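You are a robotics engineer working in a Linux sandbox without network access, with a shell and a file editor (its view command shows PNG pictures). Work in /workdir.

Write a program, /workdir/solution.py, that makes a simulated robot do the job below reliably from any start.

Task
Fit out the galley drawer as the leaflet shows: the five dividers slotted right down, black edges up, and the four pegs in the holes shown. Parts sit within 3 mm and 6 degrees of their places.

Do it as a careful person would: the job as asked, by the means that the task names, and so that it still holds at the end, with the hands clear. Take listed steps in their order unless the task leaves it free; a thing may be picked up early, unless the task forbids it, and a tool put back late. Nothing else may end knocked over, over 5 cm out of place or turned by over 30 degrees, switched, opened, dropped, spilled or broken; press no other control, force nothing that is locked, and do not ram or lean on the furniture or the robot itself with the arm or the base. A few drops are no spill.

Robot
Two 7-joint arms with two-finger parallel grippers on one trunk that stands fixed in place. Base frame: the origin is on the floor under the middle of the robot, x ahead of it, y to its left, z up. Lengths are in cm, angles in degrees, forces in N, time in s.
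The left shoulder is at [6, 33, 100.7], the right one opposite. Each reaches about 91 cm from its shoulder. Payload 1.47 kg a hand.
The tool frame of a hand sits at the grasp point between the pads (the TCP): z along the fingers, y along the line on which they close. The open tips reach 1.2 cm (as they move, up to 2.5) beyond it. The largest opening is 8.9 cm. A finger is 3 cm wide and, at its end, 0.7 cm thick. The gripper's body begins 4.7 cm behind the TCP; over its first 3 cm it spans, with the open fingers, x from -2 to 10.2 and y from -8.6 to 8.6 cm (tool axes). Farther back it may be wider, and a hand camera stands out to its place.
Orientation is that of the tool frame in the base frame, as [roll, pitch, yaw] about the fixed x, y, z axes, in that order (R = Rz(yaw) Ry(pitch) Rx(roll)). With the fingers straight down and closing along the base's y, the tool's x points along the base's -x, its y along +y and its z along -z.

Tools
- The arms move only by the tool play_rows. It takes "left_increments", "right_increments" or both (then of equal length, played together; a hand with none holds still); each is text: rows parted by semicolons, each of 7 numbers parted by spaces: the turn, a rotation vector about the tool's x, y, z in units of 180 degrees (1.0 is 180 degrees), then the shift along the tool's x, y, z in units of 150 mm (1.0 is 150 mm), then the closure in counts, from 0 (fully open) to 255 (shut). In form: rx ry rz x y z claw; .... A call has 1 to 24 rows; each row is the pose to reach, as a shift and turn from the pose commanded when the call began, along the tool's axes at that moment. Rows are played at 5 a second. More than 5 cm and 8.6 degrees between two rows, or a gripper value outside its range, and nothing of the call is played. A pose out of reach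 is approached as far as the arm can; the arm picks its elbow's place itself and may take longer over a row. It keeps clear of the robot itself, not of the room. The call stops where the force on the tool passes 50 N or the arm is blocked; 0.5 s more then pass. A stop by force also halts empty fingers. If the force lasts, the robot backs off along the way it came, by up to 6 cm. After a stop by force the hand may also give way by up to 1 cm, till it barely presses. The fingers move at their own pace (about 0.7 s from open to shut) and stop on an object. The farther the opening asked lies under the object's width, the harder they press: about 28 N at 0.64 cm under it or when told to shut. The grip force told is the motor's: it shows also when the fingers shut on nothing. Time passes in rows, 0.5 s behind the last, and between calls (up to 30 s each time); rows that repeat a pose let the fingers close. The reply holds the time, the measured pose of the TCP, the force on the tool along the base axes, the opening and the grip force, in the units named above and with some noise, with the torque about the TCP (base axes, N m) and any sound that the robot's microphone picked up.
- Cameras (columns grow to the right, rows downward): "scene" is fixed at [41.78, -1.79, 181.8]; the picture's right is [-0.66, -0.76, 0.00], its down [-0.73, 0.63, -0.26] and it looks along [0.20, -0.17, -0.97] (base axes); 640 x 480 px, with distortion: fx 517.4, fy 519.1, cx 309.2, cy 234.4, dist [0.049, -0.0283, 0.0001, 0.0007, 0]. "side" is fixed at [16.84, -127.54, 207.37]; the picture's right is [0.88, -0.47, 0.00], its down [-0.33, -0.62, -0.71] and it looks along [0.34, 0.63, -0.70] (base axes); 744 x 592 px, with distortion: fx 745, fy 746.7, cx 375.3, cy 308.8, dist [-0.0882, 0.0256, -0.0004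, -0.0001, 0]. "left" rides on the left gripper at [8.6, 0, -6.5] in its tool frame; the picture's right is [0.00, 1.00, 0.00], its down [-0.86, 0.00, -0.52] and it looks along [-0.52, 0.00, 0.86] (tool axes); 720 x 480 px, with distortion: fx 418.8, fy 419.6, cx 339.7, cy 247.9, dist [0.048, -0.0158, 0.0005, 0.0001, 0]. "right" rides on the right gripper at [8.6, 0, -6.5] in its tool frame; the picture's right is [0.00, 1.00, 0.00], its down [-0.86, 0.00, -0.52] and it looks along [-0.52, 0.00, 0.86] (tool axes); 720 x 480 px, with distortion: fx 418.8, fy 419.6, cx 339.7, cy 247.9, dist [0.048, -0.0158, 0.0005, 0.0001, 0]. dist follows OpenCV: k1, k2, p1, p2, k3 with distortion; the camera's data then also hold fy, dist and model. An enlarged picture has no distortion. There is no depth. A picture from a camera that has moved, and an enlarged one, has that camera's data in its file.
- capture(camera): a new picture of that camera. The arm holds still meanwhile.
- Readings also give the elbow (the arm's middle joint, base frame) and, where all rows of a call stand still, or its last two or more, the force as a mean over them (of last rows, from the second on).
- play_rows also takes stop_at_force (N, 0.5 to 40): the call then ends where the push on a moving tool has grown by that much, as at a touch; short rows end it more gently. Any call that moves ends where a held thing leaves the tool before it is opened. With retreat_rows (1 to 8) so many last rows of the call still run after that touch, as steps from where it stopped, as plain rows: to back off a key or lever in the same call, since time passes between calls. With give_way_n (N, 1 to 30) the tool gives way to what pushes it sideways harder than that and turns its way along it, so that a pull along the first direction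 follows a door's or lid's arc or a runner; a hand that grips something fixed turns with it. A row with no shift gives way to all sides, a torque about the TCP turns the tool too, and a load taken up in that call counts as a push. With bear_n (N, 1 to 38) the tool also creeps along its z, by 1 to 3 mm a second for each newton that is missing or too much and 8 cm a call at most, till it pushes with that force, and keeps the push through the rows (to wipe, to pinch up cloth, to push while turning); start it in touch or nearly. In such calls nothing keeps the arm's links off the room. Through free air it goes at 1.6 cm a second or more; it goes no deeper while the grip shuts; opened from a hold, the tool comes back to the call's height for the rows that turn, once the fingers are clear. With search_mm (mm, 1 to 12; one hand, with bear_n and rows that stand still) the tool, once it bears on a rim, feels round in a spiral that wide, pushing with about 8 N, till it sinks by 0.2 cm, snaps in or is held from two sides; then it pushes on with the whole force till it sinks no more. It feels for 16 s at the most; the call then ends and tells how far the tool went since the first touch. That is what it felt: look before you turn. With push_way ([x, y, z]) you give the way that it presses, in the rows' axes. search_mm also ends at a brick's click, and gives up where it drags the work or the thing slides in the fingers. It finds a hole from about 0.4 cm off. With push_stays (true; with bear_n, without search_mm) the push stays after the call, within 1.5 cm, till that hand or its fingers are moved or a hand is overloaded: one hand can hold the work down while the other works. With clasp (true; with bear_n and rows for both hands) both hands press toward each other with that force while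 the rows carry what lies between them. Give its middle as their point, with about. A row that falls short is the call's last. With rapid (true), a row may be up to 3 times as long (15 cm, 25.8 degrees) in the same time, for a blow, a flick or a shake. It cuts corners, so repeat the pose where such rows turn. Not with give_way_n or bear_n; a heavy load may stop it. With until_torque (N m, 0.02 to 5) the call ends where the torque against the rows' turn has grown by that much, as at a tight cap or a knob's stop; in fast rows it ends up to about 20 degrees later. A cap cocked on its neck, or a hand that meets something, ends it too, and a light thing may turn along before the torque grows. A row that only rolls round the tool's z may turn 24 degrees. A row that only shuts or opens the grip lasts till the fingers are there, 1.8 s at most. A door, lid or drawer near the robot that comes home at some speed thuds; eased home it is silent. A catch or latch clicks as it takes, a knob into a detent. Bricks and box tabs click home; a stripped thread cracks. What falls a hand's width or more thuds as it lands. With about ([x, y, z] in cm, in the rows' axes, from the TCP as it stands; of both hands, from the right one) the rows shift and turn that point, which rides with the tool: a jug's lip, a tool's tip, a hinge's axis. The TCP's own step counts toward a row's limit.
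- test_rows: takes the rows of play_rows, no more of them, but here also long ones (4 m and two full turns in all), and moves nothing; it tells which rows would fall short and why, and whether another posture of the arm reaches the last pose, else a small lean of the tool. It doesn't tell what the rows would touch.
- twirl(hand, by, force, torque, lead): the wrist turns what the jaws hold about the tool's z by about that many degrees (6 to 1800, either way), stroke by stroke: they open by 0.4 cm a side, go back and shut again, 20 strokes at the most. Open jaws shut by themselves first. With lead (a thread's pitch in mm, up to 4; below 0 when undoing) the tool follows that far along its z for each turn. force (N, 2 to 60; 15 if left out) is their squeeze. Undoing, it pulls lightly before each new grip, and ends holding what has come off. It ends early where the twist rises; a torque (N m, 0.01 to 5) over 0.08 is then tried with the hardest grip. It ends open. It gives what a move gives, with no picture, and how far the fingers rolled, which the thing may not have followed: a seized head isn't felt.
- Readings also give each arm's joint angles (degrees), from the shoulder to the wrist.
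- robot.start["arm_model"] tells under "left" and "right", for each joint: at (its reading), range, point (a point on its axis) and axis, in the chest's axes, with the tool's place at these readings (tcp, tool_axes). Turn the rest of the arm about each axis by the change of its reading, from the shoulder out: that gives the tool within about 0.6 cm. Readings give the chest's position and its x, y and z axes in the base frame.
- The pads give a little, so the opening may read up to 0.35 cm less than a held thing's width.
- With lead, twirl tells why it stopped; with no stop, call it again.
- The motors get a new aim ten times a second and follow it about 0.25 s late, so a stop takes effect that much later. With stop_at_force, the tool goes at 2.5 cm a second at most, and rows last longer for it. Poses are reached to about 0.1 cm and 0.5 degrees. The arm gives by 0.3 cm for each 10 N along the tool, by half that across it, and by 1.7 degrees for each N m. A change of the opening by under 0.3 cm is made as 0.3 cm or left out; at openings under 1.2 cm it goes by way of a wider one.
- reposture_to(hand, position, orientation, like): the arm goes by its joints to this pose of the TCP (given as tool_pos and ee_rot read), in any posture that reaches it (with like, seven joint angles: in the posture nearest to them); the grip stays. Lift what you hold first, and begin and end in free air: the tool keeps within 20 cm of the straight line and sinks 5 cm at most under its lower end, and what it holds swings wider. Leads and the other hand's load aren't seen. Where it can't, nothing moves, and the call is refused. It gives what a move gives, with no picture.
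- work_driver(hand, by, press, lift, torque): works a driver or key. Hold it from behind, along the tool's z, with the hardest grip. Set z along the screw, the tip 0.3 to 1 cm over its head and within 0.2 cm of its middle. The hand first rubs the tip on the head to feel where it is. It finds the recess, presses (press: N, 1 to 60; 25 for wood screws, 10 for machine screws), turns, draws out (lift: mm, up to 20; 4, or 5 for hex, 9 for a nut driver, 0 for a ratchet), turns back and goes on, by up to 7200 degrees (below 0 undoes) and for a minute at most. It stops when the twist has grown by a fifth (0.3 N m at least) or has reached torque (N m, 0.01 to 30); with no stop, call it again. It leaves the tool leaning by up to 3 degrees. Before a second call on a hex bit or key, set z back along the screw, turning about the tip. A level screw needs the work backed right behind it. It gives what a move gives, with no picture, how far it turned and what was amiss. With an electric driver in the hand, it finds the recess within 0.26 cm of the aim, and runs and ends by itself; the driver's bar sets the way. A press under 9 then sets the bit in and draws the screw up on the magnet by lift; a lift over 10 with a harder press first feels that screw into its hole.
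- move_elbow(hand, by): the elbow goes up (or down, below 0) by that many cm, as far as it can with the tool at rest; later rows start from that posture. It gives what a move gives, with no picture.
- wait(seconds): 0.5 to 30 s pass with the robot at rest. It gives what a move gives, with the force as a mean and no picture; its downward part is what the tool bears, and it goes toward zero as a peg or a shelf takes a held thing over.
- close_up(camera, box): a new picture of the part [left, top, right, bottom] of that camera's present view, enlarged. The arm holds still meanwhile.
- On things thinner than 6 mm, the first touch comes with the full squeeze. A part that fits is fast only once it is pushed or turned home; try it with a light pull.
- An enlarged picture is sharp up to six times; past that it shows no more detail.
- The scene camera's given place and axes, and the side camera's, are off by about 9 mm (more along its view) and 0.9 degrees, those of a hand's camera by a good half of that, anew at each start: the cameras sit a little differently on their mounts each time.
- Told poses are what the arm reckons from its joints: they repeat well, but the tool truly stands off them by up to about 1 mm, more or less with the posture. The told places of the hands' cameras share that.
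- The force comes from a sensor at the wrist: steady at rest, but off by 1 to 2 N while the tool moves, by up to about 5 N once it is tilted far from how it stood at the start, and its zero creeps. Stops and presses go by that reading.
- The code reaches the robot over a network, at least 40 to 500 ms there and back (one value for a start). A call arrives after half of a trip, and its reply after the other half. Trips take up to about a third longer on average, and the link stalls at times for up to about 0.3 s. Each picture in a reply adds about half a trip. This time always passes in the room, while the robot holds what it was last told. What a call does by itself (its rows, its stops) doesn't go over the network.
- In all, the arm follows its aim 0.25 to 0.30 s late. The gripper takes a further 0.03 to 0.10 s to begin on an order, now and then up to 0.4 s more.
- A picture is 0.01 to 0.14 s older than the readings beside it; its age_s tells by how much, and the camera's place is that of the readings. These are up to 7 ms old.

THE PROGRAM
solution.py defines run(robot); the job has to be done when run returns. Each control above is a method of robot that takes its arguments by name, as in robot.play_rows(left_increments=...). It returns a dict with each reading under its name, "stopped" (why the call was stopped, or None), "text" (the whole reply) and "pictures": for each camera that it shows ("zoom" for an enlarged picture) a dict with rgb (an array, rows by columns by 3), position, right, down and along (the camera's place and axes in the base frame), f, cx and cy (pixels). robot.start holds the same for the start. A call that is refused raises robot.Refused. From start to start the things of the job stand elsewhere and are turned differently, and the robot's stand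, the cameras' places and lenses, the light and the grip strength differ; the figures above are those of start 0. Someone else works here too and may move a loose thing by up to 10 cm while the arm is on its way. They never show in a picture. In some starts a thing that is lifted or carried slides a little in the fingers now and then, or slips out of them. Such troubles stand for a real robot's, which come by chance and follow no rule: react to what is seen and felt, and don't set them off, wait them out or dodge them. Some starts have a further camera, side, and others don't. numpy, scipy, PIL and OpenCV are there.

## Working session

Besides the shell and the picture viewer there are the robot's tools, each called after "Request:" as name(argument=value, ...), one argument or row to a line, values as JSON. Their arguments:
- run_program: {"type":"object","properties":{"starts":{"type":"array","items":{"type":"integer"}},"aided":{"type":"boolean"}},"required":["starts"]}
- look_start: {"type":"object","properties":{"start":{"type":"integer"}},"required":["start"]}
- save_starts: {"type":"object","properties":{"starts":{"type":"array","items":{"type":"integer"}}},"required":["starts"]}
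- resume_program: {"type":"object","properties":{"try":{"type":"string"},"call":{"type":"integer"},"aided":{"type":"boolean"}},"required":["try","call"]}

Start 0 reads:
time_s: 0.0
left_tool_pos: [46.07, 4.17, 99.64]
left_ee_rot: [180.0, 0.1, 179.9]
left_ft_force: [0.0, 0.0, 0.0]
left_wrist_torque: [0.0, 0.0, 0.0]
left_grip_width: 8.88
left_grip_force: 0.0
left_joint angles: [25.3, 3.5, 10.8, 108.0, -0.8, 68.4, -143.7]
left_elbow: [11.9, 29.1, 129.61]
right_tool_pos: [34.77, -30.62, 110.19]
right_ee_rot: [-180.0, 0.1, 179.9]
right_ft_force: [0.0, 0.0, 0.0]
right_wrist_torque: [0.0, 0.0, 0.0]
right_grip_width: 8.88
right_grip_force: 0.1
right_joint angles: [66.5, -50.9, -35.1, 124.8, -27.0, 99.2, -142.1]
right_elbow: [0.8, -52.6, 122.5]
chest position: [-0.01, 0.02, 100.69]
chest axes: [[1.0, -0.0002, 0.0], [0.0002, 1.0, 0.0], [0.0, 0.0, 1.0]]
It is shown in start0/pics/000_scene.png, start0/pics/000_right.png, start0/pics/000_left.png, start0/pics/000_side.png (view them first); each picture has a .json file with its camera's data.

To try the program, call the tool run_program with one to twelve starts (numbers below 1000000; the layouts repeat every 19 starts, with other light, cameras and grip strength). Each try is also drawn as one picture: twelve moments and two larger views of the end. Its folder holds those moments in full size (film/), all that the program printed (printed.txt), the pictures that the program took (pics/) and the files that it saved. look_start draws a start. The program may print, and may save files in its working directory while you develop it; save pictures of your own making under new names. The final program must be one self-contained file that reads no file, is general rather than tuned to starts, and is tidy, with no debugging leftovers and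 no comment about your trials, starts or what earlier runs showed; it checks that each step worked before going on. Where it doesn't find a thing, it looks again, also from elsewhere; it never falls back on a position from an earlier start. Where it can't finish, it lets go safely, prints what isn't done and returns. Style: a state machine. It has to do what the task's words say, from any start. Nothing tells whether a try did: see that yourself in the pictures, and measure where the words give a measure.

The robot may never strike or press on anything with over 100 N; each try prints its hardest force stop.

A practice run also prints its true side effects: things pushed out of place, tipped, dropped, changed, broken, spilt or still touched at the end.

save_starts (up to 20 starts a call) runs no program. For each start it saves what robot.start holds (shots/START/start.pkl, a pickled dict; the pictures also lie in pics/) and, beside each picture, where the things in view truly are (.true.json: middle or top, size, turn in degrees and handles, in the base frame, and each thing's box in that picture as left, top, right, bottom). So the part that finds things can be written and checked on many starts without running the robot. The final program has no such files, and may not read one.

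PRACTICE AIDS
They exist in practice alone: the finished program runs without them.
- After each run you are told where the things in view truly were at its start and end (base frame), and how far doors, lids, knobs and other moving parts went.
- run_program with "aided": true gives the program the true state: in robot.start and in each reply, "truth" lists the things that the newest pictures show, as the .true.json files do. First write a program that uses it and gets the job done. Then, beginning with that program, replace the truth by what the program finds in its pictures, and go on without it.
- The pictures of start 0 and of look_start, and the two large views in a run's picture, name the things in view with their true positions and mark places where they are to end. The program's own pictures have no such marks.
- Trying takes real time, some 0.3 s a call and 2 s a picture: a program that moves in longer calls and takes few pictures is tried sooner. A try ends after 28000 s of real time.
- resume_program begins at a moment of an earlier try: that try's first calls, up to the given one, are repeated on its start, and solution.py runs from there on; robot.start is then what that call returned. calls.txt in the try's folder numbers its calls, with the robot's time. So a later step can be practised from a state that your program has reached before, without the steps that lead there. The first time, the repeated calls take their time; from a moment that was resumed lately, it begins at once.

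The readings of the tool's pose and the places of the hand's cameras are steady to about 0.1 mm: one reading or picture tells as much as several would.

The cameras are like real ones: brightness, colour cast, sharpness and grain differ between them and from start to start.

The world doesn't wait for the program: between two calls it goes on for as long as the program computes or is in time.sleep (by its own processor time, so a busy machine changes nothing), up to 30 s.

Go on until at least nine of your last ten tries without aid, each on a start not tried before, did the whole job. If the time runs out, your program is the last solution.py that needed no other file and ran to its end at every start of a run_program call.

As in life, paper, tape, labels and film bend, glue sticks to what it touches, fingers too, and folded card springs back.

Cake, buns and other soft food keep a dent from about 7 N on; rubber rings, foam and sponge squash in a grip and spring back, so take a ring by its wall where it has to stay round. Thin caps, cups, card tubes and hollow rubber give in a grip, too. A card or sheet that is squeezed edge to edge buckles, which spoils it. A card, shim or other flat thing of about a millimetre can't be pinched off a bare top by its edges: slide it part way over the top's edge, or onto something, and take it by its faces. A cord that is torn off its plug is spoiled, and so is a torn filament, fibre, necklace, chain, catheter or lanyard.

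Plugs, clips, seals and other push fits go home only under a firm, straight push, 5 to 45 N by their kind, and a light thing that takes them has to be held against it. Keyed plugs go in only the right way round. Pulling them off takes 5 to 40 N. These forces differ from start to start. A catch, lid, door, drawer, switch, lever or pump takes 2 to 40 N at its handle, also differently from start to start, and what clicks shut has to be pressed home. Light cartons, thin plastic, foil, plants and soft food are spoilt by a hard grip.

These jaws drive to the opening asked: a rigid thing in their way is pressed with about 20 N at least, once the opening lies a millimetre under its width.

```bash
cd /workdir; ls -laR . | head -50; cat start0/pics/*.json; nproc; free -g; python3 -c "import cv2, scipy, numpy; print(cv2.__version__, scipy.__version__, numpy.__version__)"
```

```text
.:
total 16
drwxr-xr-x  4 agent agent 4096 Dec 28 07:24 .
drwxr-xr-x 22 root  root  4096 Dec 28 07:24 ..
drwxr-xr-x  2 agent agent 4096 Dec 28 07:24 pics
drwxr-xr-x  3 agent agent 4096 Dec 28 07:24 start0

./pics:
total 8
drwxr-xr-x 2 agent agent 4096 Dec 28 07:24 .
drwxr-xr-x 4 agent agent 4096 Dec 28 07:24 ..

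./start0:
total 12
drwxr-xr-x 3 agent agent 4096 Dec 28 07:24 .
drwxr-xr-x 4 agent agent 4096 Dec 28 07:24 ..
drwxr-xr-x 2 agent agent 4096 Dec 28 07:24 pics

./start0/pics:
total 1988
drwxr-xr-x 2 agent agent   4096 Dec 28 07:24 .
drwxr-xr-x 3 agent agent   4096 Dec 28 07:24 ..
-rw-r--r-- 1 agent agent    271 Jan  1  1970 000_left.json
-rw-r--r-- 1 agent agent 507631 Jan  1  1970 000_left.png
-rw-r--r-- 1 agent agent    271 Jan  1  1970 000_right.json
-rw-r--r-- 1 agent agent 386460 Jan  1  1970 000_right.png
-rw-r--r-- 1 agent agent    272 Jan  1  1970 000_scene.json
-rw-r--r-- 1 agent agent 452673 Jan  1  1970 000_scene.png
-rw-r--r-- 1 agent agent    278 Jan  1  1970 000_side.json
-rw-r--r-- 1 agent agent 656051 Jan  1  1970 000_side.png
{"position": [37.44, 4.18, 106.08], "right": [0.0018, 1.0, -0.0005], "down": [0.8544, -0.0014, 0.5196], "along": [0.5196, -0.0013, -0.8544], "f": 418.8, "cx": 339.7, "cy": 247.9, "fy": 419.6, "dist": [0.048, -0.0158, 0.0005, 0.0001, 0], "model": "radial", "age_s": 0.133}{"position": [26.1, -30.56, 116.59], "right": [0.0029, 1.0, -0.0015], "down": [0.8548, -0.0017, 0.519], "along": [0.5189, -0.0028, -0.8548], "f": 418.8, "cx": 339.7, "cy": 247.9, "fy": 419.6, "dist": [0.048, -0.0158, 0.0005, 0.0001, 0], "model": "radial", "age_s": 0.115}{"position": [41.78, -1.79, 181.8], "right": [-0.6556, -0.7551, 0.0], "down": [-0.7294, 0.6333, -0.2587], "along": [0.1954, -0.1696, -0.966], "f": 517.4, "cx": 309.2, "cy": 234.4, "fy": 519.1, "dist": [0.049, -0.0283, 0.0001, 0.0007, 0], "model": "radial", "age_s": 0.128}{"position": [16.84, -127.54, 207.37], "right": [0.8809, -0.4734, 0.0], "down": [-0.3326, -0.6189, -0.7116], "along": [0.3369, 0.6268, -0.7026], "f": 745.0, "cx": 375.3, "cy": 308.8, "fy": 746.7, "dist": [-0.0882, 0.0256, -0.0004, -0.0001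, 0], "model": "radial", "age_s": 0.119}2
               total        used        free      shared  buff/cache   available
Mem:               3           0           3           0           0           3
Swap:              0           0           0
4.12.0 1.16.1 2.3.5
```

View /workdir/start0/pics/000_scene.png

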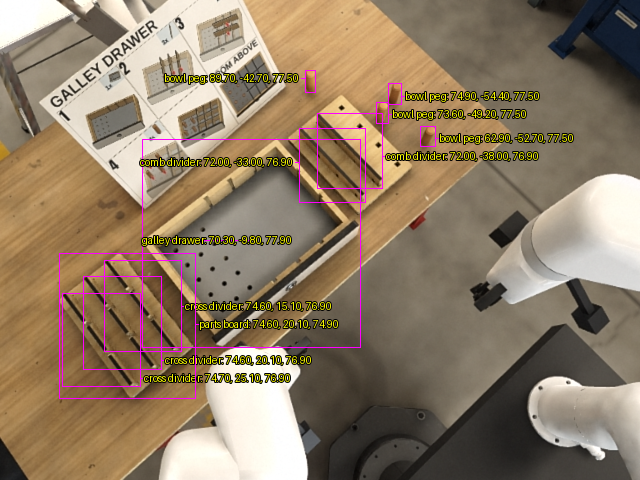

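View /workdir/start0/pics/000_right.png

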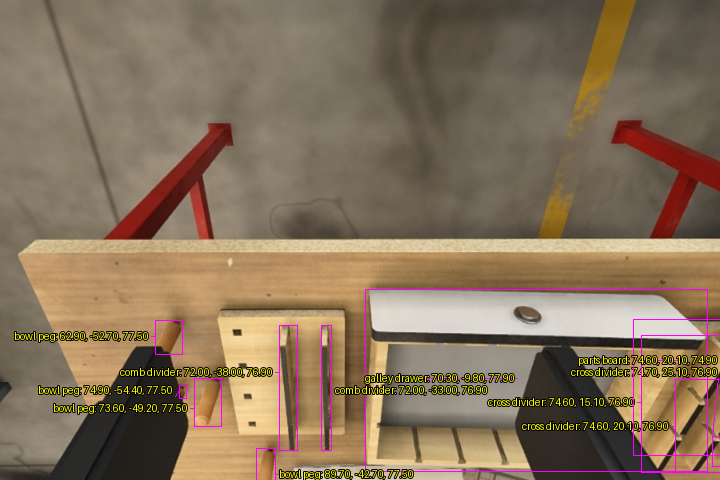

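View /workdir/start0/pics/000_left.png

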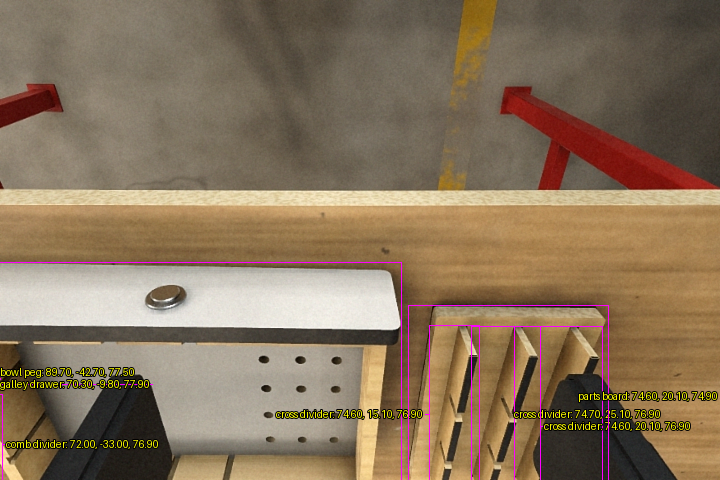

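View /workdir/start0/pics/000_side.png

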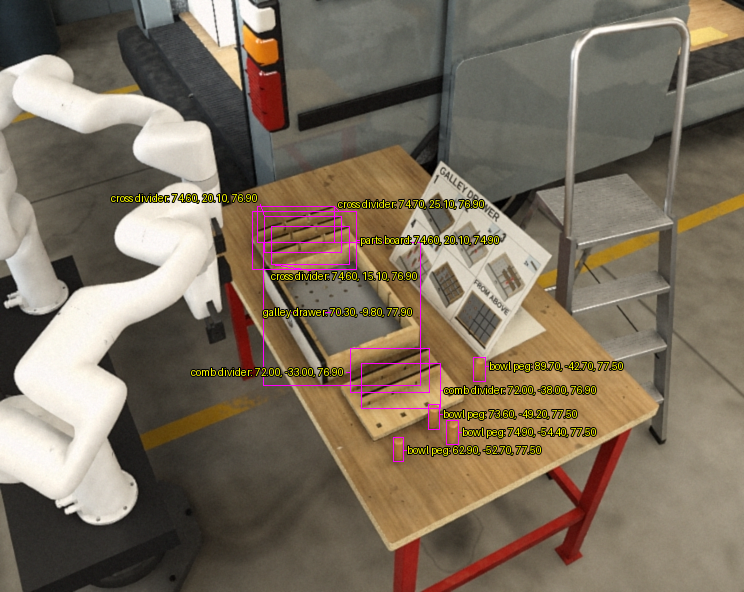

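Request:
save_starts(
  starts=[0,1,2,3,4,5,6,7,8,9,10,11,12,13,14,15,16,17,18],
)

```text
shots/0: start.pkl, pics/000_scene.true.json, pics/000_right.true.json, pics/000_left.true.json, pics/000_side.true.json
shots/1: start.pkl, pics/000_scene.true.json, pics/000_right.true.json, pics/000_left.true.json, pics/000_side.true.json
shots/2: start.pkl, pics/000_scene.true.json, pics/000_right.true.json, pics/000_left.true.json, pics/000_side.true.json
shots/3: start.pkl, pics/000_scene.true.json, pics/000_right.true.json, pics/000_left.true.json, pics/000_side.true.json
shots/4: start.pkl, pics/000_scene.true.json, pics/000_right.true.json, pics/000_left.true.json, pics/000_side.true.json
shots/5: start.pkl, pics/000_scene.true.json, pics/000_right.true.json, pics/000_left.true.json, pics/000_side.true.json
shots/6: start.pkl, pics/000_scene.true.json, pics/000_right.true.json, pics/000_left.true.json, pics/000_side.true.json
shots/7: start.pkl, pics/000_scene.true.json, pics/000_right.true.json, pics/000_left.true.json, pics/000_side.true.json
shots/8: start.pkl, pics/000_scene.true.json, pics/000_right.true.json, pics/000_left.true.json, pics/000_side.true.json
shots/9: start.pkl, pics/000_scene.true.json, pics/000_right.true.json, pics/000_left.true.json, pics/000_side.true.json
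shots/10: start.pkl, pics/000_scene.true.json, pics/000_right.true.json, pics/000_left.true.json, pics/000_side.true.json
shots/11: start.pkl, pics/000_scene.true.json, pics/000_right.true.json, pics/000_left.true.json, pics/000_side.true.json
shots/12: start.pkl, pics/000_scene.true.json, pics/000_right.true.json, pics/000_left.true.json, pics/000_side.true.json
shots/13: start.pkl, pics/000_scene.true.json, pics/000_right.true.json, pics/000_left.true.json, pics/000_side.true.json
shots/14: start.pkl, pics/000_scene.true.json, pics/000_right.true.json, pics/000_left.true.json, pics/000_side.true.json
shots/15: start.pkl, pics/000_scene.true.json, pics/000_right.true.json, pics/000_left.true.json, pics/000_side.true.json
shots/16: start.pkl, pics/000_scene.true.json, pics/000_right.true.json, pics/000_left.true.json, pics/000_side.true.json
shots/17: start.pkl, pics/000_scene.true.json, pics/000_right.true.json, pics/000_left.true.json, pics/000_side.true.json
shots/18: start.pkl, pics/000_scene.true.json, pics/000_right.true.json, pics/000_left.true.json, pics/000_side.true.json
```

```bash
cd /workdir; ls -R shots/0 shots/1; ls pics; cat shots/0/pics/000_scene.true.json; python3 -c "
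import pickle
s=pickle.load(open('shots/0/start.pkl','rb'))
for k,v in s.items():
    if k=='pictures':
        for c,p in v.items(): print(c,{a:(b.shape if a=='rgb' else b) for a,b in p.items()})
    else: print(k,repr(v))
"
```

```text
shots/0:
pics
start.pkl

shots/0/pics:
000_left.json
000_left.png
000_left.true.json
000_right.json
000_right.png
000_right.true.json
000_scene.json
000_scene.png
000_scene.true.json
000_side.json
000_side.png
000_side.true.json

shots/1:
pics
start.pkl

shots/1/pics:
000_left.json
000_left.png
000_left.true.json
000_right.json
000_right.png
000_right.true.json
000_scene.json
000_scene.png
000_scene.true.json
000_side.json
000_side.png
000_side.true.json
{"time_s": 0.0, "things": [{"name": "galley drawer", "centre": [70.3, -9.8, 77.9], "size": [36.0, 26.1, 7.8], "yaw": -91.0, "tilt": 0, "foot_top_z": [74.0, 81.8], "box": [142, 139, 360, 347]}, {"name": "cross divider", "centre": [74.7, 25.1, 76.9], "size": [22.5, 0.6, 5.0], "yaw": 0.0, "tilt": 0, "foot_top_z": [74.4, 79.4], "box": [62, 293, 140, 386]}, {"name": "cross divider", "centre": [74.6, 20.1, 76.9], "size": [22.5, 0.6, 5.0], "yaw": 0.0, "tilt": 0, "foot_top_z": [74.4, 79.4], "box": [83, 276, 161, 369]}, {"name": "cross divider", "centre": [74.6, 15.1, 76.9], "size": [22.5, 0.6, 5.0], "yaw": 0.0, "tilt": 0, "foot_top_z": [74.4, 79.4], "box": [104, 260, 181, 351]}, {"name": "comb divider", "centre": [72.0, -33.0, 76.9], "size": [20.0, 0.6, 5.0], "yaw": 0.0, "tilt": 0, "foot_top_z": [74.4, 79.4], "box": [299, 128, 365, 202]}, {"name": "comb divider", "centre": [72.0, -38.0, 76.9], "size": [20.0, 0.6, 5.0], "yaw": 0.0, "tilt": 0, "foot_top_z": [74.4, 79.4], "box": [317, 113, 382, 188]}, {"name": "bowl peg", "centre": [62.9, -52.7, 77.5], "size": [2.0, 2.0, 7.0], "yaw": 5.0, "tilt":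 0, "foot_top_z": [74.0, 81.1], "box": [420, 126, 435, 146]}, {"name": "bowl peg", "centre": [73.6, -49.2, 77.5], "size": [2.0, 2.0, 7.0], "yaw": -3.0, "tilt": 0, "foot_top_z": [74.0, 81.1], "box": [376, 102, 388, 123]}, {"name": "bowl peg", "centre": [74.9, -54.4, 77.5], "size": [2.0, 2.0, 7.0], "yaw": 72.0, "tilt": 0, "foot_top_z": [74.0, 81.1], "box": [388, 83, 401, 104]}, {"name": "bowl peg", "centre": [89.7, -42.7, 77.5], "size": [2.0, 2.0, 7.0], "yaw": 134.0, "tilt": 0, "foot_top_z": [74.0, 81.1], "box": [305, 70, 315, 92]}, {"name": "parts board", "centre": [74.6, 20.1, 74.9], "size": [15.0, 25.0, 1.8], "yaw": -90.0, "tilt": 0, "foot_top_z": [74.0, 75.8], "box": [59, 253, 195, 398]}]}stopped None
text 'time_s: 0.0\nleft_tool_pos: [46.07, 4.17, 99.64]\nleft_ee_rot: [180.0, 0.1, 179.9]\nleft_ft_force: [0.0, 0.0, 0.0]\nleft_wrist_torque: [0.0, 0.0, 0.0]\nleft_grip_width: 8.88\nleft_grip_force: 0.0\nleft_joint angles: [25.3, 3.5, 10.8, 108.0, -0.8, 68.4, -143.7]\nleft_elbow: [11.9, 29.1, 129.61]\nright_tool_pos: [34.77, -30.62, 110.19]\nright_ee_rot: [-180.0, 0.1, 179.9]\nright_ft_force: [0.0, 0.0, 0.0]\nright_wrist_torque: [0.0, 0.0, 0.0]\nright_grip_width: 8.88\nright_grip_force: 0.1\nright_joint angles: [66.5, -50.9, -35.1, 124.8, -27.0, 99.2, -142.1]\nright_elbow: [0.8, -52.6, 122.5]\nchest position: [-0.01, 0.02, 100.69]\nchest axes: [[1.0, -0.0002, 0.0], [0.0002, 1.0, 0.0], [0.0, 0.0, 1.0]]'
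time_s 0.0
left_tool_pos [46.07, 4.17, 99.64]
left_ee_rot [180.0, 0.1, 179.9]
left_ft_force [0.0, 0.0, 0.0]
left_wrist_torque [0.0, 0.0, 0.0]
left_grip_width 8.88
left_grip_force 0.0
left_joint angles [25.3, 3.5, 10.8, 108.0, -0.8, 68.4, -143.7]
left_elbow [11.9, 29.1, 129.61]
right_tool_pos [34.77, -30.62, 110.19]
right_ee_rot [-180.0, 0.1, 179.9]
right_ft_force [0.0, 0.0, 0.0]
right_wrist_torque [0.0, 0.0, 0.0]
right_grip_width 8.88
right_grip_force 0.1
right_joint angles [66.5, -50.9, -35.1, 124.8, -27.0, 99.2, -142.1]
right_elbow [0.8, -52.6, 122.5]
chest position [-0.01, 0.02, 100.69]
chest axes [[1.0, -0.0002, 0.0], [0.0002, 1.0, 0.0], [0.0, 0.0, 1.0]]
scene {'position': array([ 41.78,  -1.79, 181.8 ]), 'right': array([-0.6556, -0.7551,  0.    ]), 'down': array([-0.7294,  0.6333, -0.2587]), 'along': array([ 0.1954, -0.1696, -0.966 ]), 'f': 517.4, 'cx': 309.2, 'cy': 234.4, 'fy': 519.1, 'dist': array([ 0.049 , -0.0283,  0.0001,  0.0007,  0.    ]), 'model': 'radial', 'age_s': 0.128, 'rgb': (480, 640, 3)}
right {'position': array([ 26.1 , -30.56, 116.59]), 'right': array([ 0.0029,  1.    , -0.0015]), 'down': array([ 0.8548, -0.0017,  0.519 ]), 'along': array([ 0.5189, -0.0028, -0.8548]), 'f': 418.8, 'cx': 339.7, 'cy': 247.9, 'fy': 419.6, 'dist': array([ 0.048 , -0.0158,  0.0005,  0.0001,  0.    ]), 'model': 'radial', 'age_s': 0.115, 'rgb': (480, 720, 3)}
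left {'position': array([ 37.44,   4.18, 106.08]), 'right': array([ 1.8e-03,  1.0e+00, -5.0e-04]), 'down': array([ 0.8544, -0.0014,  0.5196]), 'along': array([ 0.5196, -0.0013, -0.8544]), 'f': 418.8, 'cx': 339.7, 'cy': 247.9, 'fy': 419.6, 'dist': array([ 0.048 , -0.0158,  0.0005,  0.0001,  0.    ]), 'model': 'radial', 'age_s': 0.133, 'rgb': (480, 720, 3)}
side {'position': array([  16.84, -127.54,  207.37]), 'right': array([ 0.8809, -0.4734,  0.    ]), 'down': array([-0.3326, -0.6189, -0.7116]), 'along': array([ 0.3369,  0.6268, -0.7026]), 'f': 745.0, 'cx': 375.3, 'cy': 308.8, 'fy': 746.7, 'dist': array([-0.0882,  0.0256, -0.0004, -0.0001,  0.    ]), 'model': 'radial', 'age_s': 0.119, 'rgb': (592, 744, 3)}
arm_model {'left': {'at': [25.27, 3.55, 10.77, 108.0, -0.78, 68.44, -143.74], 'range': [[-175.0, 175.0], [-116.0, 118.0], [-175.0, 175.0], [-3.0, 181.0], [-175.0, 175.0], [-95.0, 178.0], [-175.0, 175.0]], 'point': [[6.0, 33.0, 0.0], [6.0, 33.0, 0.0], [7.64, 32.23, 29.24], [11.87, 29.14, 28.92], [39.91, 8.68, 23.59], [39.91, 8.68, 23.59], [46.05, 4.18, 13.91]], 'axis': [[0.0, 0.0, -1.0], [0.427, 0.9043, 0.0], [-0.0559, 0.0264, -0.9981], [0.588, 0.8088, -0.0116], [-0.7501, 0.5506, 0.3662], [0.5921, 0.8059, 0.0011], [-0.0018, 0.0, 1.0]], 'slides': [False, False, False, False, False, False, False], 'tcp': [46.08, 4.18, -1.07], 'tool_axes': [[-1.0, 0.0008, -0.0018], [0.0008, 1.0, 0.0], [0.0018, 0.0, -1.0]]}, 'right': {'at': [66.46, -50.85, -35.13, 124.79, -26.96, 99.22, -142.05], 'range': [[-175.0, 175.0], [-116.0, 118.0], [-175.0, 175.0], [-3.0, 181.0], [-175.0, 175.0], [-95.0, 178.0], [-175.0, 175.0]], 'point': [[6.0, -33.0, 0.0], [6.0, -33.0, 0.0], [-3.07, -53.83, 18.5], [0.78, -52.55, 21.83], [28.74, -35.25, 34.15], [28.74, -35.25, 34.15], [34.75, -30.6, 24.46]], 'axis':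 [[0.0, 0.0, 1.0], [-0.9168, 0.3994, 0.0], [-0.3097, -0.711, 0.6313], [-0.6048, 0.6597, 0.4462], [0.7793, 0.6057, 0.1607], [-0.6135, 0.7897, -0.0014], [0.0012, -0.0008, -1.0]], 'slides': [False, False, False, False, False, False, False], 'tcp': [34.77, -30.61, 9.48], 'tool_axes': [[-1.0, 0.0018, -0.0012], [0.0018, 1.0, -0.0008], [0.0012, -0.0008, -1.0]]}}
```

```bash
cd /workdir; mkdir -p tmp; cat > util.py <<'E'
import pickle, json, cv2, numpy as np, glob
def load(i): return pickle.load(open(f'/workdir/shots/{i}/start.pkl','rb'))
def truth(i):
    out={}
    for f in glob.glob(f'/workdir/shots/{i}/pics/*.true.json'):
        for t in json.load(open(f))['things']:
            out[(t['name'],tuple(t['centre']))]=t
    return list(out.values())
def sheet(ims,cols,path,size=None):
    if size: ims=[cv2.resize(i,size,interpolation=cv2.INTER_AREA if i.shape[1]>size[0] else cv2.INTER_CUBIC) for i in ims]
    h=max(i.shape[0] for i in ims); w=max(i.shape[1] for i in ims)
    rows=(len(ims)+cols-1)//cols
    S=np.zeros((rows*h,cols*w,3),np.uint8)
    for k,i in enumerate(ims):
        if i.ndim==2: i=np.dstack([i]*3)
        S[k//cols*h:k//cols*h+i.shape[0],k%cols*w:k%cols*w+i.shape[1]]=i
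    cv2.imwrite(path,S[:,:,::-1])
E
python3 -c "
from util import *
ims=[]
for i in range(19):
    s=load(i); im=s['pictures']['scene']['rgb'].copy(); cv2.putText(im,str(i),(5,25),0,1,(255,0,255),2); ims.append(im)
    print(i,list(s['pictures']),s['left_tool_pos'],s['left_ee_rot'],s['right_tool_pos'],s['right_ee_rot'],s['chest position'], s['pictures']['scene']['position'], s['pictures']['scene']['f'])
    for t in sorted(truth(i),key=lambda t:t['name']): print('    ',t['name'],t['centre'],t['size'],t['yaw'],t['foot_top_z'])
for k in range(0,19,6): sheet(ims[k:k+6],3,f'tmp/scenes{k//6}.png')
"
```

```text
0 ['scene', 'right', 'left', 'side'] [46.07, 4.17, 99.64] [180.0, 0.1, 179.9] [34.77, -30.62, 110.19] [-180.0, 0.1, 179.9] [-0.01, 0.02, 100.69] [ 41.78  -1.79 181.8 ] 517.4
     bowl peg [62.9, -52.7, 77.5] [2.0, 2.0, 7.0] 5.0 [74.0, 81.1]
     bowl peg [73.6, -49.2, 77.5] [2.0, 2.0, 7.0] -3.0 [74.0, 81.1]
     bowl peg [74.9, -54.4, 77.5] [2.0, 2.0, 7.0] 72.0 [74.0, 81.1]
     bowl peg [89.7, -42.7, 77.5] [2.0, 2.0, 7.0] 134.0 [74.0, 81.1]
     comb divider [72.0, -33.0, 76.9] [20.0, 0.6, 5.0] 0.0 [74.4, 79.4]
     comb divider [72.0, -38.0, 76.9] [20.0, 0.6, 5.0] 0.0 [74.4, 79.4]
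     cross divider [74.7, 25.1, 76.9] [22.5, 0.6, 5.0] 0.0 [74.4, 79.4]
     cross divider [74.6, 20.1, 76.9] [22.5, 0.6, 5.0] 0.0 [74.4, 79.4]
     cross divider [74.6, 15.1, 76.9] [22.5, 0.6, 5.0] 0.0 [74.4, 79.4]
     galley drawer [70.3, -9.8, 77.9] [36.0, 26.1, 7.8] -91.0 [74.0, 81.8]
     parts board [74.6, 20.1, 74.9] [15.0, 25.0, 1.8] -90.0 [74.0, 75.8]
1 ['scene', 'right', 'left', 'side'] [41.91, 19.63, 108.79] [-180.0, 0.0, -180.0] [44.02, -67.91, 100.72] [180.0, 0.0, -180.0] [-0.01, -0.01, 100.7] [ 26.36  -7.65 230.3 ] 654.2
     bowl peg [56.3, -18.9, 77.5] [2.0, 2.0, 7.0] -137.0 [74.0, 81.1]
     bowl peg [70.1, -33.2, 77.5] [2.0, 2.0, 7.0] -102.0 [74.0, 81.1]
     bowl peg [66.0, -31.8, 77.5] [2.0, 2.0, 7.0] -90.0 [74.0, 81.1]
     bowl peg [88.8, -24.5, 77.5] [2.0, 2.0, 7.0] 8.0 [74.0, 81.1]
     comb divider [72.0, -13.0, 76.9] [20.0, 0.6, 5.0] 0.0 [74.4, 79.4]
     comb divider [72.0, -18.0, 76.9] [20.0, 0.6, 5.0] 0.0 [74.4, 79.4]
     cross divider [73.5, 47.4, 76.9] [22.5, 0.6, 5.0] -12.0 [74.4, 79.4]
     cross divider [72.5, 42.5, 76.9] [22.5, 0.6, 5.0] -12.0 [74.4, 79.4]
     cross divider [71.4, 37.7, 76.9] [22.5, 0.6, 5.0] -12.0 [74.4, 79.4]
     galley drawer [71.5, 12.1, 77.9] [36.0, 26.1, 7.8] -90.0 [74.0, 81.8]
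2 ['scene', 'right', 'left', 'side'] [41.93, 19.69, 101.2] [179.9, 0.1, 179.9] [34.95, -60.69, 106.91] [180.0, 0.0, 180.0] [0.01, -0.0, 100.7] [ 32.9   -3.4  195.68] 562.5
     bowl peg [60.6, -30.1, 77.5] [2.0, 2.0, 7.0] -108.0 [74.0, 81.1]
     bowl peg [72.1, -33.0, 77.5] [2.0, 2.0, 7.0] -38.0 [74.0, 81.1]
     bowl peg [75.0, -24.3, 78.3] [2.0, 2.0, 7.0] -90.0 [74.8, 81.8]
     bowl peg [88.3, -25.1, 75.0] [2.0, 2.0, 7.0] -92.0 [73.8, 76.2]
     comb divider [72.0, -13.0, 76.9] [20.0, 0.6, 5.0] 0.0 [74.4, 79.4]
     comb divider [72.0, -18.0, 76.9] [20.0, 0.6, 5.0] 0.0 [74.4, 79.4]
     cross divider [66.6, 47.6, 76.9] [22.5, 0.6, 5.0] 5.0 [74.4, 79.4]
     cross divider [67.1, 42.6, 76.9] [22.5, 0.6, 5.0] 5.0 [74.4, 79.4]
     cross divider [67.5, 37.7, 76.9] [22.5, 0.6, 5.0] 5.0 [74.4, 79.4]
     galley drawer [72.3, 9.8, 77.9] [36.0, 26.1, 7.8] -87.0 [74.0, 81.8]
     parts board [67.1, 42.6, 74.9] [15.0, 25.0, 1.8] -85.0 [74.0, 75.8]
3 ['scene', 'right', 'left', 'side'] [37.82, 57.34, 109.35] [-180.0, 0.0, 180.0] [32.52, -63.02, 106.92] [179.9, 0.1, 179.9] [-0.0, 0.02, 100.7] [ 47.36  16.81 204.76] 550.2
     bowl peg [60.6, -38.7, 77.5] [2.0, 2.0, 7.0] 99.0 [74.0, 81.1]
     bowl peg [68.7, -34.6, 77.5] [2.0, 2.0, 7.0] 67.0 [74.0, 81.1]
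     bowl peg [76.1, -35.3, 77.5] [2.0, 2.0, 7.0] -95.0 [74.0, 81.1]
     bowl peg [80.1, -40.6, 77.5] [2.0, 2.0, 7.0] 25.0 [74.0, 81.1]
     comb divider [73.8, -17.4, 76.9] [20.0, 0.6, 5.0] 2.0 [74.4, 79.4]
     comb divider [74.0, -22.4, 76.9] [20.0, 0.6, 5.0] 2.0 [74.4, 79.4]
     cross divider [75.2, 42.6, 76.9] [22.5, 0.6, 5.0] 13.0 [74.4, 79.4]
     cross divider [76.3, 37.7, 76.9] [22.5, 0.6, 5.0] 13.0 [74.4, 79.4]
     cross divider [77.4, 32.8, 76.9] [22.5, 0.6, 5.0] 13.0 [74.4, 79.4]
     galley drawer [72.9, 5.8, 77.9] [36.0, 26.1, 7.8] -93.0 [74.0, 81.8]
4 ['scene', 'right', 'left', 'side'] [44.52, 12.78, 104.85] [180.0, 0.0, -180.0] [39.61, -23.95, 104.21] [-180.0, 0.0, 179.9] [-0.01, 0.0, 100.71] [ 48.03  -3.67 183.94] 520.9
     bowl peg [69.4, -43.1, 77.5] [2.0, 2.0, 7.0] 146.0 [74.0, 81.1]
     bowl peg [55.8, -24.0, 77.5] [2.0, 2.0, 7.0] -137.0 [74.0, 81.1]
     bowl peg [88.9, -27.2, 77.5] [2.0, 2.0, 7.0] 24.0 [74.0, 81.1]
     bowl peg [80.6, -39.8, 77.5] [2.0, 2.0, 7.0] -65.0 [74.0, 81.1]
     comb divider [72.0, -18.0, 76.9] [20.0, 0.6, 5.0] 0.0 [74.4, 79.4]
     comb divider [72.0, -23.0, 76.9] [20.0, 0.6, 5.0] 0.0 [74.4, 79.4]
     cross divider [74.4, 40.7, 76.9] [22.5, 0.6, 5.0] -3.0 [74.4, 79.4]
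     cross divider [74.1, 35.7, 76.9] [22.5, 0.6, 5.0] -3.0 [74.4, 79.4]
     cross divider [73.9, 30.7, 76.9] [22.5, 0.6, 5.0] -3.0 [74.4, 79.4]
     galley drawer [68.6, 6.2, 77.9] [36.0, 26.1, 7.8] -84.0 [74.0, 81.8]
     parts board [72.0, -23.5, 74.9] [16.0, 23.0, 1.8] -90.0 [74.0, 75.8]
5 ['scene', 'right', 'left', 'side'] [35.27, 60.36, 106.73] [180.0, 0.0, 180.0] [46.67, -23.21, 100.3] [180.0, 0.0, -180.0] [0.01, -0.01, 100.7] [ 32.28  32.75 186.79] 636.3
     bowl peg [56.5, -15.6, 77.5] [2.0, 2.0, 7.0] 46.0 [74.0, 81.1]
     bowl peg [65.2, -30.9, 75.0] [2.0, 2.0, 7.0] -179.0 [73.6, 76.4]
     bowl peg [69.9, -30.9, 77.5] [2.0, 2.0, 7.0] -139.0 [74.0, 81.1]
     bowl peg [90.7, -24.6, 77.5] [2.0, 2.0, 7.0] -167.0 [74.0, 81.1]
     comb divider [72.0, -13.0, 76.9] [20.0, 0.6, 5.0] 0.0 [74.4, 79.4]
     comb divider [72.0, -18.0, 76.9] [20.0, 0.6, 5.0] 0.0 [74.4, 79.4]
     cross divider [74.7, 44.2, 76.9] [22.5, 0.6, 5.0] -1.0 [74.4, 79.4]
     cross divider [74.7, 39.2, 76.9] [22.5, 0.6, 5.0] -1.0 [74.4, 79.4]
     cross divider [74.6, 34.2, 76.9] [22.5, 0.6, 5.0] -1.0 [74.4, 79.4]
     galley drawer [73.1, 10.7, 77.9] [36.0, 26.1, 7.8] -84.0 [74.0, 81.8]
     parts board [72.0, -18.5, 74.9] [16.0, 23.0, 1.8] -90.0 [74.0, 75.8]
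6 ['scene', 'right', 'left', 'side'] [37.45, 11.36, 109.94] [180.0, 0.0, -180.0] [42.56, -18.2, 101.58] [-180.0, 0.0, 179.9] [0.03, 0.01, 100.7] [ 39.64  -9.9  183.63] 581.3
     bowl peg [56.2, -26.3, 77.5] [2.0, 2.0, 7.0] 4.0 [74.0, 81.1]
     bowl peg [65.6, -33.6, 77.5] [2.0, 2.0, 7.0] -154.0 [74.0, 81.1]
     bowl peg [86.3, -32.0, 77.5] [2.0, 2.0, 7.0] -63.0 [74.0, 81.1]
     bowl peg [91.9, -17.9, 77.5] [2.0, 2.0, 7.0] -143.0 [74.0, 81.1]
     comb divider [72.0, -13.0, 76.9] [20.0, 0.6, 5.0] 0.0 [74.4, 79.4]
     comb divider [72.0, -18.0, 76.9] [20.0, 0.6, 5.0] 0.0 [74.4, 79.4]
     cross divider [74.2, 48.1, 76.9] [22.5, 0.6, 5.0] -15.0 [74.4, 79.4]
     cross divider [72.9, 43.3, 76.9] [22.5, 0.6, 5.0] -15.0 [74.4, 79.4]
     cross divider [71.6, 38.4, 76.9] [22.5, 0.6, 5.0] -15.0 [74.4, 79.4]
     galley drawer [70.6, 10.3, 77.9] [36.0, 26.1, 7.8] -84.0 [74.0, 81.8]
     parts board [72.0, -18.5, 74.9] [16.0, 23.0, 1.8] -90.0 [74.0, 75.8]
7 ['scene', 'right', 'left', 'side'] [43.64, 15.42, 100.18] [180.0, 0.0, -180.0] [34.83, -60.79, 108.86] [-180.0, -0.1, -180.0] [-0.01, -0.01, 100.7] [ 57.69 -24.24 202.69] 554.6
     bowl peg [57.5, -25.0, 77.5] [2.0, 2.0, 7.0] 13.0 [74.0, 81.1]
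     bowl peg [66.9, -31.4, 77.5] [2.0, 2.0, 7.0] -54.0 [74.0, 81.1]
     bowl peg [83.3, -34.8, 77.5] [2.0, 2.0, 7.0] 134.0 [74.0, 81.1]
     bowl peg [79.3, -29.0, 77.5] [2.0, 2.0, 7.0] 4.0 [74.0, 81.1]
     comb divider [72.0, -13.0, 76.9] [20.0, 0.6, 5.0] 0.0 [74.4, 79.4]
     comb divider [72.0, -18.0, 76.9] [20.0, 0.6, 5.0] 0.0 [74.4, 79.4]
     cross divider [75.9, 48.5, 76.9] [22.5, 0.6, 5.0] -28.0 [74.4, 79.4]
     cross divider [73.6, 44.1, 76.9] [22.5, 0.6, 5.0] -28.0 [74.4, 79.4]
     cross divider [71.2, 39.7, 76.9] [22.5, 0.6, 5.0] -28.0 [74.4, 79.4]
     galley drawer [67.9, 11.0, 77.9] [36.0, 26.1, 7.8] -88.0 [74.0, 81.8]
8 ['scene', 'right', 'left', 'side'] [38.62, 6.67, 108.39] [180.0, 0.0, -180.0] [40.53, -27.82, 108.03] [-180.0, 0.1, 179.9] [0.0, 0.02, 100.7] [ 42.39 -18.65 180.31] 428.8
     bowl peg [56.3, -26.0, 77.5] [2.0, 2.0, 7.0] -164.0 [74.0, 81.1]
     bowl peg [65.7, -40.3, 77.5] [2.0, 2.0, 7.0] -49.0 [74.0, 81.1]
     bowl peg [75.1, -39.9, 77.5] [2.0, 2.0, 7.0] 96.0 [74.0, 81.1]
     bowl peg [92.6, -31.4, 77.5] [2.0, 2.0, 7.0] -63.0 [74.0, 81.1]
     comb divider [72.0, -23.0, 76.9] [20.0, 0.6, 5.0] 0.0 [74.4, 79.4]
     comb divider [72.0, -28.0, 76.9] [20.0, 0.6, 5.0] 0.0 [74.4, 79.4]
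     cross divider [75.0, 38.4, 76.9] [22.5, 0.6, 5.0] -3.0 [74.4, 79.4]
     cross divider [74.8, 33.4, 76.9] [22.5, 0.6, 5.0] -3.0 [74.4, 79.4]
     cross divider [74.6, 28.5, 76.9] [22.5, 0.6, 5.0] -3.0 [74.4, 79.4]
     galley drawer [70.9, -0.4, 77.9] [36.0, 26.1, 7.8] -87.0 [74.0, 81.8]
9 ['scene', 'right', 'left', 'side'] [45.73, 7.35, 103.27] [-180.0, 0.0, -179.9] [39.1, -24.83, 110.34] [180.0, 0.2, 179.9] [-0.01, -0.01, 100.71] [ 48.15  -6.7  182.53] 514.8
     bowl peg [77.3, -50.9, 77.5] [2.0, 2.0, 7.0] 48.0 [74.0, 81.1]
     bowl peg [65.1, -40.2, 78.3] [2.0, 2.0, 7.0] -99.0 [74.8, 81.8]
     bowl peg [69.5, -47.9, 75.0] [2.0, 2.0, 7.0] 171.0 [73.8, 76.2]
     bowl peg [85.1, -29.8, 77.5] [2.0, 2.0, 7.0] 46.0 [74.0, 81.1]
     comb divider [69.8, -29.5, 76.9] [20.0, 0.6, 5.0] -9.0 [74.4, 79.4]
     comb divider [69.0, -34.5, 76.9] [20.0, 0.6, 5.0] -9.0 [74.4, 79.4]
     cross divider [70.3, 33.3, 76.9] [22.5, 0.6, 5.0] 16.0 [74.4, 79.4]
     cross divider [71.7, 28.5, 76.9] [22.5, 0.6, 5.0] 16.0 [74.4, 79.4]
     cross divider [73.0, 23.7, 76.9] [22.5, 0.6, 5.0] 16.0 [74.4, 79.4]
     galley drawer [67.8, -2.7, 77.9] [36.0, 26.1, 7.8] -91.0 [74.0, 81.8]
     parts board [71.7, 28.5, 74.9] [15.0, 25.0, 1.8] -74.0 [74.0, 75.8]
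10 ['scene', 'right', 'left', 'side'] [38.74, 5.76, 107.98] [-180.0, 0.0, -180.0] [37.31, -34.03, 110.23] [-180.0, 0.0, -180.0] [-0.02, 0.02, 100.7] [ 33.33 -39.16 211.97] 617.2
     bowl peg [61.6, -47.4, 77.5] [2.0, 2.0, 7.0] 81.0 [74.0, 81.1]
     bowl peg [68.9, -53.5, 77.5] [2.0, 2.0, 7.0] -21.0 [74.0, 81.1]
     bowl peg [75.0, -50.3, 77.5] [2.0, 2.0, 7.0] 21.0 [74.0, 81.1]
     bowl peg [92.1, -43.3, 77.5] [2.0, 2.0, 7.0] -148.0 [74.0, 81.1]
     comb divider [73.6, -27.6, 76.9] [20.0, 0.6, 5.0] -7.0 [74.4, 79.4]
     comb divider [73.0, -32.5, 76.9] [20.0, 0.6, 5.0] -7.0 [74.4, 79.4]
     cross divider [68.0, 27.8, 76.9] [22.5, 0.6, 5.0] 0.0 [74.4, 79.4]
     cross divider [68.0, 22.8, 76.9] [22.5, 0.6, 5.0] 0.0 [74.4, 79.4]
     cross divider [67.9, 17.8, 76.9] [22.5, 0.6, 5.0] 0.0 [74.4, 79.4]
     galley drawer [73.6, -5.2, 77.9] [36.0, 26.1, 7.8] -7.0 [74.0, 81.8]
11 ['scene', 'right', 'left', 'side'] [38.35, 8.0, 106.39] [180.0, 0.0, -180.0] [51.98, -31.47, 101.47] [180.0, 0.0, -180.0] [-0.0, 0.0, 100.68] [ 30.18   0.75 216.24] 654.2
     bowl peg [55.4, -34.6, 77.5] [2.0, 2.0, 7.0] 95.0 [74.0, 81.1]
     bowl peg [71.1, -44.8, 77.5] [2.0, 2.0, 7.0] -168.0 [74.0, 81.1]
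     bowl peg [76.2, -48.3, 77.5] [2.0, 2.0, 7.0] -99.0 [74.0, 81.1]
     bowl peg [89.3, -34.6, 77.5] [2.0, 2.0, 7.0] 107.0 [74.0, 81.1]
     comb divider [72.0, -28.0, 76.9] [20.0, 0.6, 5.0] 0.0 [74.4, 79.4]
     comb divider [72.0, -33.0, 76.9] [20.0, 0.6, 5.0] 0.0 [74.4, 79.4]
     cross divider [70.4, 32.5, 76.9] [22.5, 0.6, 5.0] 2.0 [74.4, 79.4]
     cross divider [70.6, 27.5, 76.9] [22.5, 0.6, 5.0] 2.0 [74.4, 79.4]
     cross divider [70.8, 22.5, 76.9] [22.5, 0.6, 5.0] 2.0 [74.4, 79.4]
     galley drawer [73.2, -5.2, 77.9] [36.0, 26.1, 7.8] -87.0 [74.0, 81.8]
     parts board [72.0, -33.5, 74.9] [16.0, 23.0, 1.8] -90.0 [74.0, 75.8]
12 ['scene', 'right', 'left', 'side'] [43.86, 14.66, 104.59] [-180.0, 0.0, 179.9] [41.86, -19.72, 105.01] [-179.9, 0.1, 179.9] [-0.0, -0.01, 100.69] [ 40.94  -9.23 187.02] 583.3
     bowl peg [60.2, -37.2, 77.5] [2.0, 2.0, 7.0] 104.0 [74.0, 81.1]
     bowl peg [55.4, -22.6, 77.5] [2.0, 2.0, 7.0] -126.0 [74.0, 81.1]
     bowl peg [71.1, -37.2, 77.5] [2.0, 2.0, 7.0] -95.0 [74.0, 81.1]
     bowl peg [88.2, -29.4, 77.5] [2.0, 2.0, 7.0] -141.0 [74.0, 81.1]
     comb divider [72.0, -13.0, 76.9] [20.0, 0.6, 5.0] 0.0 [74.4, 79.4]
     comb divider [72.0, -18.0, 76.9] [20.0, 0.6, 5.0] 0.0 [74.4, 79.4]
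     cross divider [75.8, 48.2, 76.9] [22.5, 0.6, 5.0] -14.0 [74.4, 79.4]
     cross divider [74.6, 43.3, 76.9] [22.5, 0.6, 5.0] -14.0 [74.4, 79.4]
     cross divider [73.3, 38.5, 76.9] [22.5, 0.6, 5.0] -14.0 [74.4, 79.4]
     galley drawer [73.5, 10.6, 77.9] [36.0, 26.1, 7.8] -95.0 [74.0, 81.8]
     parts board [72.0, -18.5, 74.9] [16.0, 23.0, 1.8] -90.0 [74.0, 75.8]
13 ['scene', 'right', 'left', 'side'] [43.73, 14.95, 102.84] [-179.9, 0.0, 179.9] [30.58, -64.65, 104.76] [-179.9, 0.0, 180.0] [-0.02, 0.01, 100.7] [ 38.   -28.96 197.71] 520.2
     bowl peg [60.3, -41.3, 77.5] [2.0, 2.0, 7.0] -133.0 [74.0, 81.1]
     bowl peg [58.0, -36.2, 77.5] [2.0, 2.0, 7.0] 133.0 [74.0, 81.1]
     bowl peg [68.9, -38.3, 77.5] [2.0, 2.0, 7.0] -10.0 [74.0, 81.1]
     bowl peg [88.0, -39.7, 77.5] [2.0, 2.0, 7.0] 148.0 [74.0, 81.1]
     comb divider [72.0, -23.0, 76.9] [20.0, 0.6, 5.0] 0.0 [74.4, 79.4]
     comb divider [72.0, -28.0, 76.9] [20.0, 0.6, 5.0] 0.0 [74.4, 79.4]
     cross divider [72.4, 39.7, 76.9] [22.5, 0.6, 5.0] -20.0 [74.4, 79.4]
     cross divider [70.7, 35.0, 76.9] [22.5, 0.6, 5.0] -20.0 [74.4, 79.4]
     cross divider [69.0, 30.3, 76.9] [22.5, 0.6, 5.0] -20.0 [74.4, 79.4]
     galley drawer [70.9, 1.0, 77.9] [36.0, 26.1, 7.8] -81.0 [74.0, 81.8]
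     parts board [70.7, 35.0, 74.9] [15.0, 25.0, 1.8] -110.0 [74.0, 75.8]
14 ['scene', 'right', 'left', 'side'] [48.6, 62.15, 103.41] [180.0, 0.0, -180.0] [47.27, -28.01, 99.57] [180.0, -0.1, 180.0] [-0.01, -0.0, 100.68] [ 44.18  -4.52 193.44] 530.3
     bowl peg [53.7, -27.1, 77.5] [2.0, 2.0, 7.0] -145.0 [74.0, 81.1]
     bowl peg [57.0, -40.9, 77.5] [2.0, 2.0, 7.0] -91.0 [74.0, 81.1]
     bowl peg [74.2, -46.7, 77.5] [2.0, 2.0, 7.0] 14.0 [74.0, 81.1]
     bowl peg [91.5, -37.3, 77.5] [2.0, 2.0, 7.0] -1.0 [74.0, 81.1]
     comb divider [72.8, -21.9, 76.9] [20.0, 0.6, 5.0] -2.0 [74.4, 79.4]
     comb divider [72.6, -26.9, 76.9] [20.0, 0.6, 5.0] -2.0 [74.4, 79.4]
     cross divider [68.7, 36.3, 76.9] [22.5, 0.6, 5.0] 0.0 [74.4, 79.4]
     cross divider [68.8, 31.3, 76.9] [22.5, 0.6, 5.0] 0.0 [74.4, 79.4]
     cross divider [68.8, 26.3, 76.9] [22.5, 0.6, 5.0] 0.0 [74.4, 79.4]
     galley drawer [72.1, 1.2, 77.9] [36.0, 26.1, 7.8] -90.0 [74.0, 81.8]
     parts board [72.6, -27.4, 74.9] [16.0, 23.0, 1.8] -92.0 [74.0, 75.8]
15 ['scene', 'right', 'left', 'side'] [38.64, 7.03, 105.77] [-179.9, 0.0, -179.8] [58.21, -29.47, 100.63] [-180.0, 0.0, -180.0] [-0.0, 0.01, 100.69] [ 47.01  23.52 180.81] 445.3
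     bowl peg [66.2, -42.4, 77.5] [2.0, 2.0, 7.0] 142.0 [74.0, 81.1]
     bowl peg [78.9, -39.9, 77.5] [2.0, 2.0, 7.0] 150.0 [74.0, 81.1]
     bowl peg [69.6, -33.5, 78.3] [2.0, 2.0, 7.0] -87.0 [74.8, 81.8]
     bowl peg [83.1, -23.3, 77.5] [2.0, 2.0, 7.0] -13.0 [74.0, 81.1]
     comb divider [66.0, -22.3, 76.9] [20.0, 0.6, 5.0] 3.0 [74.4, 79.4]
     comb divider [66.3, -27.3, 76.9] [20.0, 0.6, 5.0] 3.0 [74.4, 79.4]
     cross divider [73.4, 37.4, 76.9] [22.5, 0.6, 5.0] -8.0 [74.4, 79.4]
     cross divider [72.7, 32.4, 76.9] [22.5, 0.6, 5.0] -8.0 [74.4, 79.4]
     cross divider [72.0, 27.5, 76.9] [22.5, 0.6, 5.0] -8.0 [74.4, 79.4]
     galley drawer [70.1, 1.6, 77.9] [36.0, 26.1, 7.8] -91.0 [74.0, 81.8]
     parts board [66.3, -27.8, 74.9] [16.0, 23.0, 1.8] -87.0 [74.0, 75.8]
16 ['scene', 'right', 'left', 'side'] [38.82, 5.07, 107.55] [180.0, 0.0, 180.0] [43.52, -37.25, 110.38] [-180.0, 0.1, 180.0] [0.01, 0.0, 100.68] [ 41.73 -38.85 185.82] 383.7
     bowl peg [57.3, -52.7, 77.5] [2.0, 2.0, 7.0] -171.0 [74.0, 81.1]
     bowl peg [56.9, -48.1, 77.5] [2.0, 2.0, 7.0] -91.0 [74.0, 81.1]
     bowl peg [62.3, -52.3, 77.5] [2.0, 2.0, 7.0] -108.0 [74.0, 81.1]
     bowl peg [78.4, -48.8, 77.5] [2.0, 2.0, 7.0] -90.0 [74.0, 81.1]
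     comb divider [71.0, -31.8, 76.9] [20.0, 0.6, 5.0] 0.0 [74.4, 79.4]
     comb divider [71.1, -36.8, 76.9] [20.0, 0.6, 5.0] 0.0 [74.4, 79.4]
     cross divider [73.1, 29.3, 76.9] [22.5, 0.6, 5.0] 19.0 [74.4, 79.4]
     cross divider [74.8, 24.6, 76.9] [22.5, 0.6, 5.0] 19.0 [74.4, 79.4]
     cross divider [76.5, 19.9, 76.9] [22.5, 0.6, 5.0] 19.0 [74.4, 79.4]
     galley drawer [68.1, -7.8, 77.9] [36.0, 26.1, 7.8] -93.0 [74.0, 81.8]
     parts board [71.1, -37.3, 74.9] [16.0, 23.0, 1.8] -90.0 [74.0, 75.8]
17 ['scene', 'right', 'left', 'side'] [43.88, 14.59, 102.13] [-180.0, 0.0, 179.9] [44.52, -25.39, 102.47] [-180.0, 0.0, 179.9] [0.0, -0.01, 100.7] [ 51.65  12.55 182.01] 434.0
     bowl peg [70.2, -36.5, 77.5] [2.0, 2.0, 7.0] -97.0 [74.0, 81.1]
     bowl peg [56.9, -30.8, 77.5] [2.0, 2.0, 7.0] -23.0 [74.0, 81.1]
     bowl peg [75.2, -30.7, 78.2] [2.0, 2.0, 7.0] 53.0 [74.6, 81.8]
     bowl peg [79.5, -36.0, 77.5] [2.0, 2.0, 7.0] -23.0 [74.0, 81.1]
     comb divider [76.9, -16.6, 76.9] [20.0, 0.6, 5.0] -5.0 [74.4, 79.4]
     comb divider [76.4, -21.6, 76.9] [20.0, 0.6, 5.0] -5.0 [74.4, 79.4]
     cross divider [69.3, 44.7, 76.9] [22.5, 0.6, 5.0] -11.0 [74.4, 79.4]
     cross divider [68.4, 39.8, 76.9] [22.5, 0.6, 5.0] -11.0 [74.4, 79.4]
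     cross divider [67.4, 34.9, 76.9] [22.5, 0.6, 5.0] -11.0 [74.4, 79.4]
     galley drawer [68.9, 6.7, 77.9] [36.0, 26.1, 7.8] -90.0 [74.0, 81.8]
     parts board [76.4, -22.1, 74.9] [16.0, 23.0, 1.8] -95.0 [74.0, 75.8]
     parts board [68.4, 39.8, 74.9] [15.0, 25.0, 1.8] -101.0 [74.0, 75.8]
18 ['scene', 'right', 'left', 'side'] [45.63, 7.72, 100.96] [-180.0, 0.0, 180.0] [27.28, -66.91, 104.84] [180.0, 0.0, 179.9] [-0.01, 0.02, 100.69] [ 46.23   7.57 195.72] 560.0
     bowl peg [56.9, -46.4, 77.5] [2.0, 2.0, 7.0] -86.0 [74.0, 81.1]
     bowl peg [60.3, -51.8, 77.5] [2.0, 2.0, 7.0] -12.0 [74.0, 81.1]
     bowl peg [64.9, -50.6, 77.5] [2.0, 2.0, 7.0] -141.0 [74.0, 81.1]
     bowl peg [87.1, -47.3, 77.5] [2.0, 2.0, 7.0] 11.0 [74.0, 81.1]
     comb divider [71.3, -27.9, 76.9] [20.0, 0.6, 5.0] 1.0 [74.4, 79.4]
     comb divider [71.4, -32.9, 76.9] [20.0, 0.6, 5.0] 1.0 [74.4, 79.4]
     cross divider [78.5, 30.9, 76.9] [22.5, 0.6, 5.0] -12.0 [74.4, 79.4]
     cross divider [77.4, 26.0, 76.9] [22.5, 0.6, 5.0] -12.0 [74.4, 79.4]
     cross divider [76.4, 21.1, 76.9] [22.5, 0.6, 5.0] -12.0 [74.4, 79.4]
     galley drawer [70.8, -5.0, 77.9] [36.0, 26.1, 7.8] -89.0 [74.0, 81.8]
```

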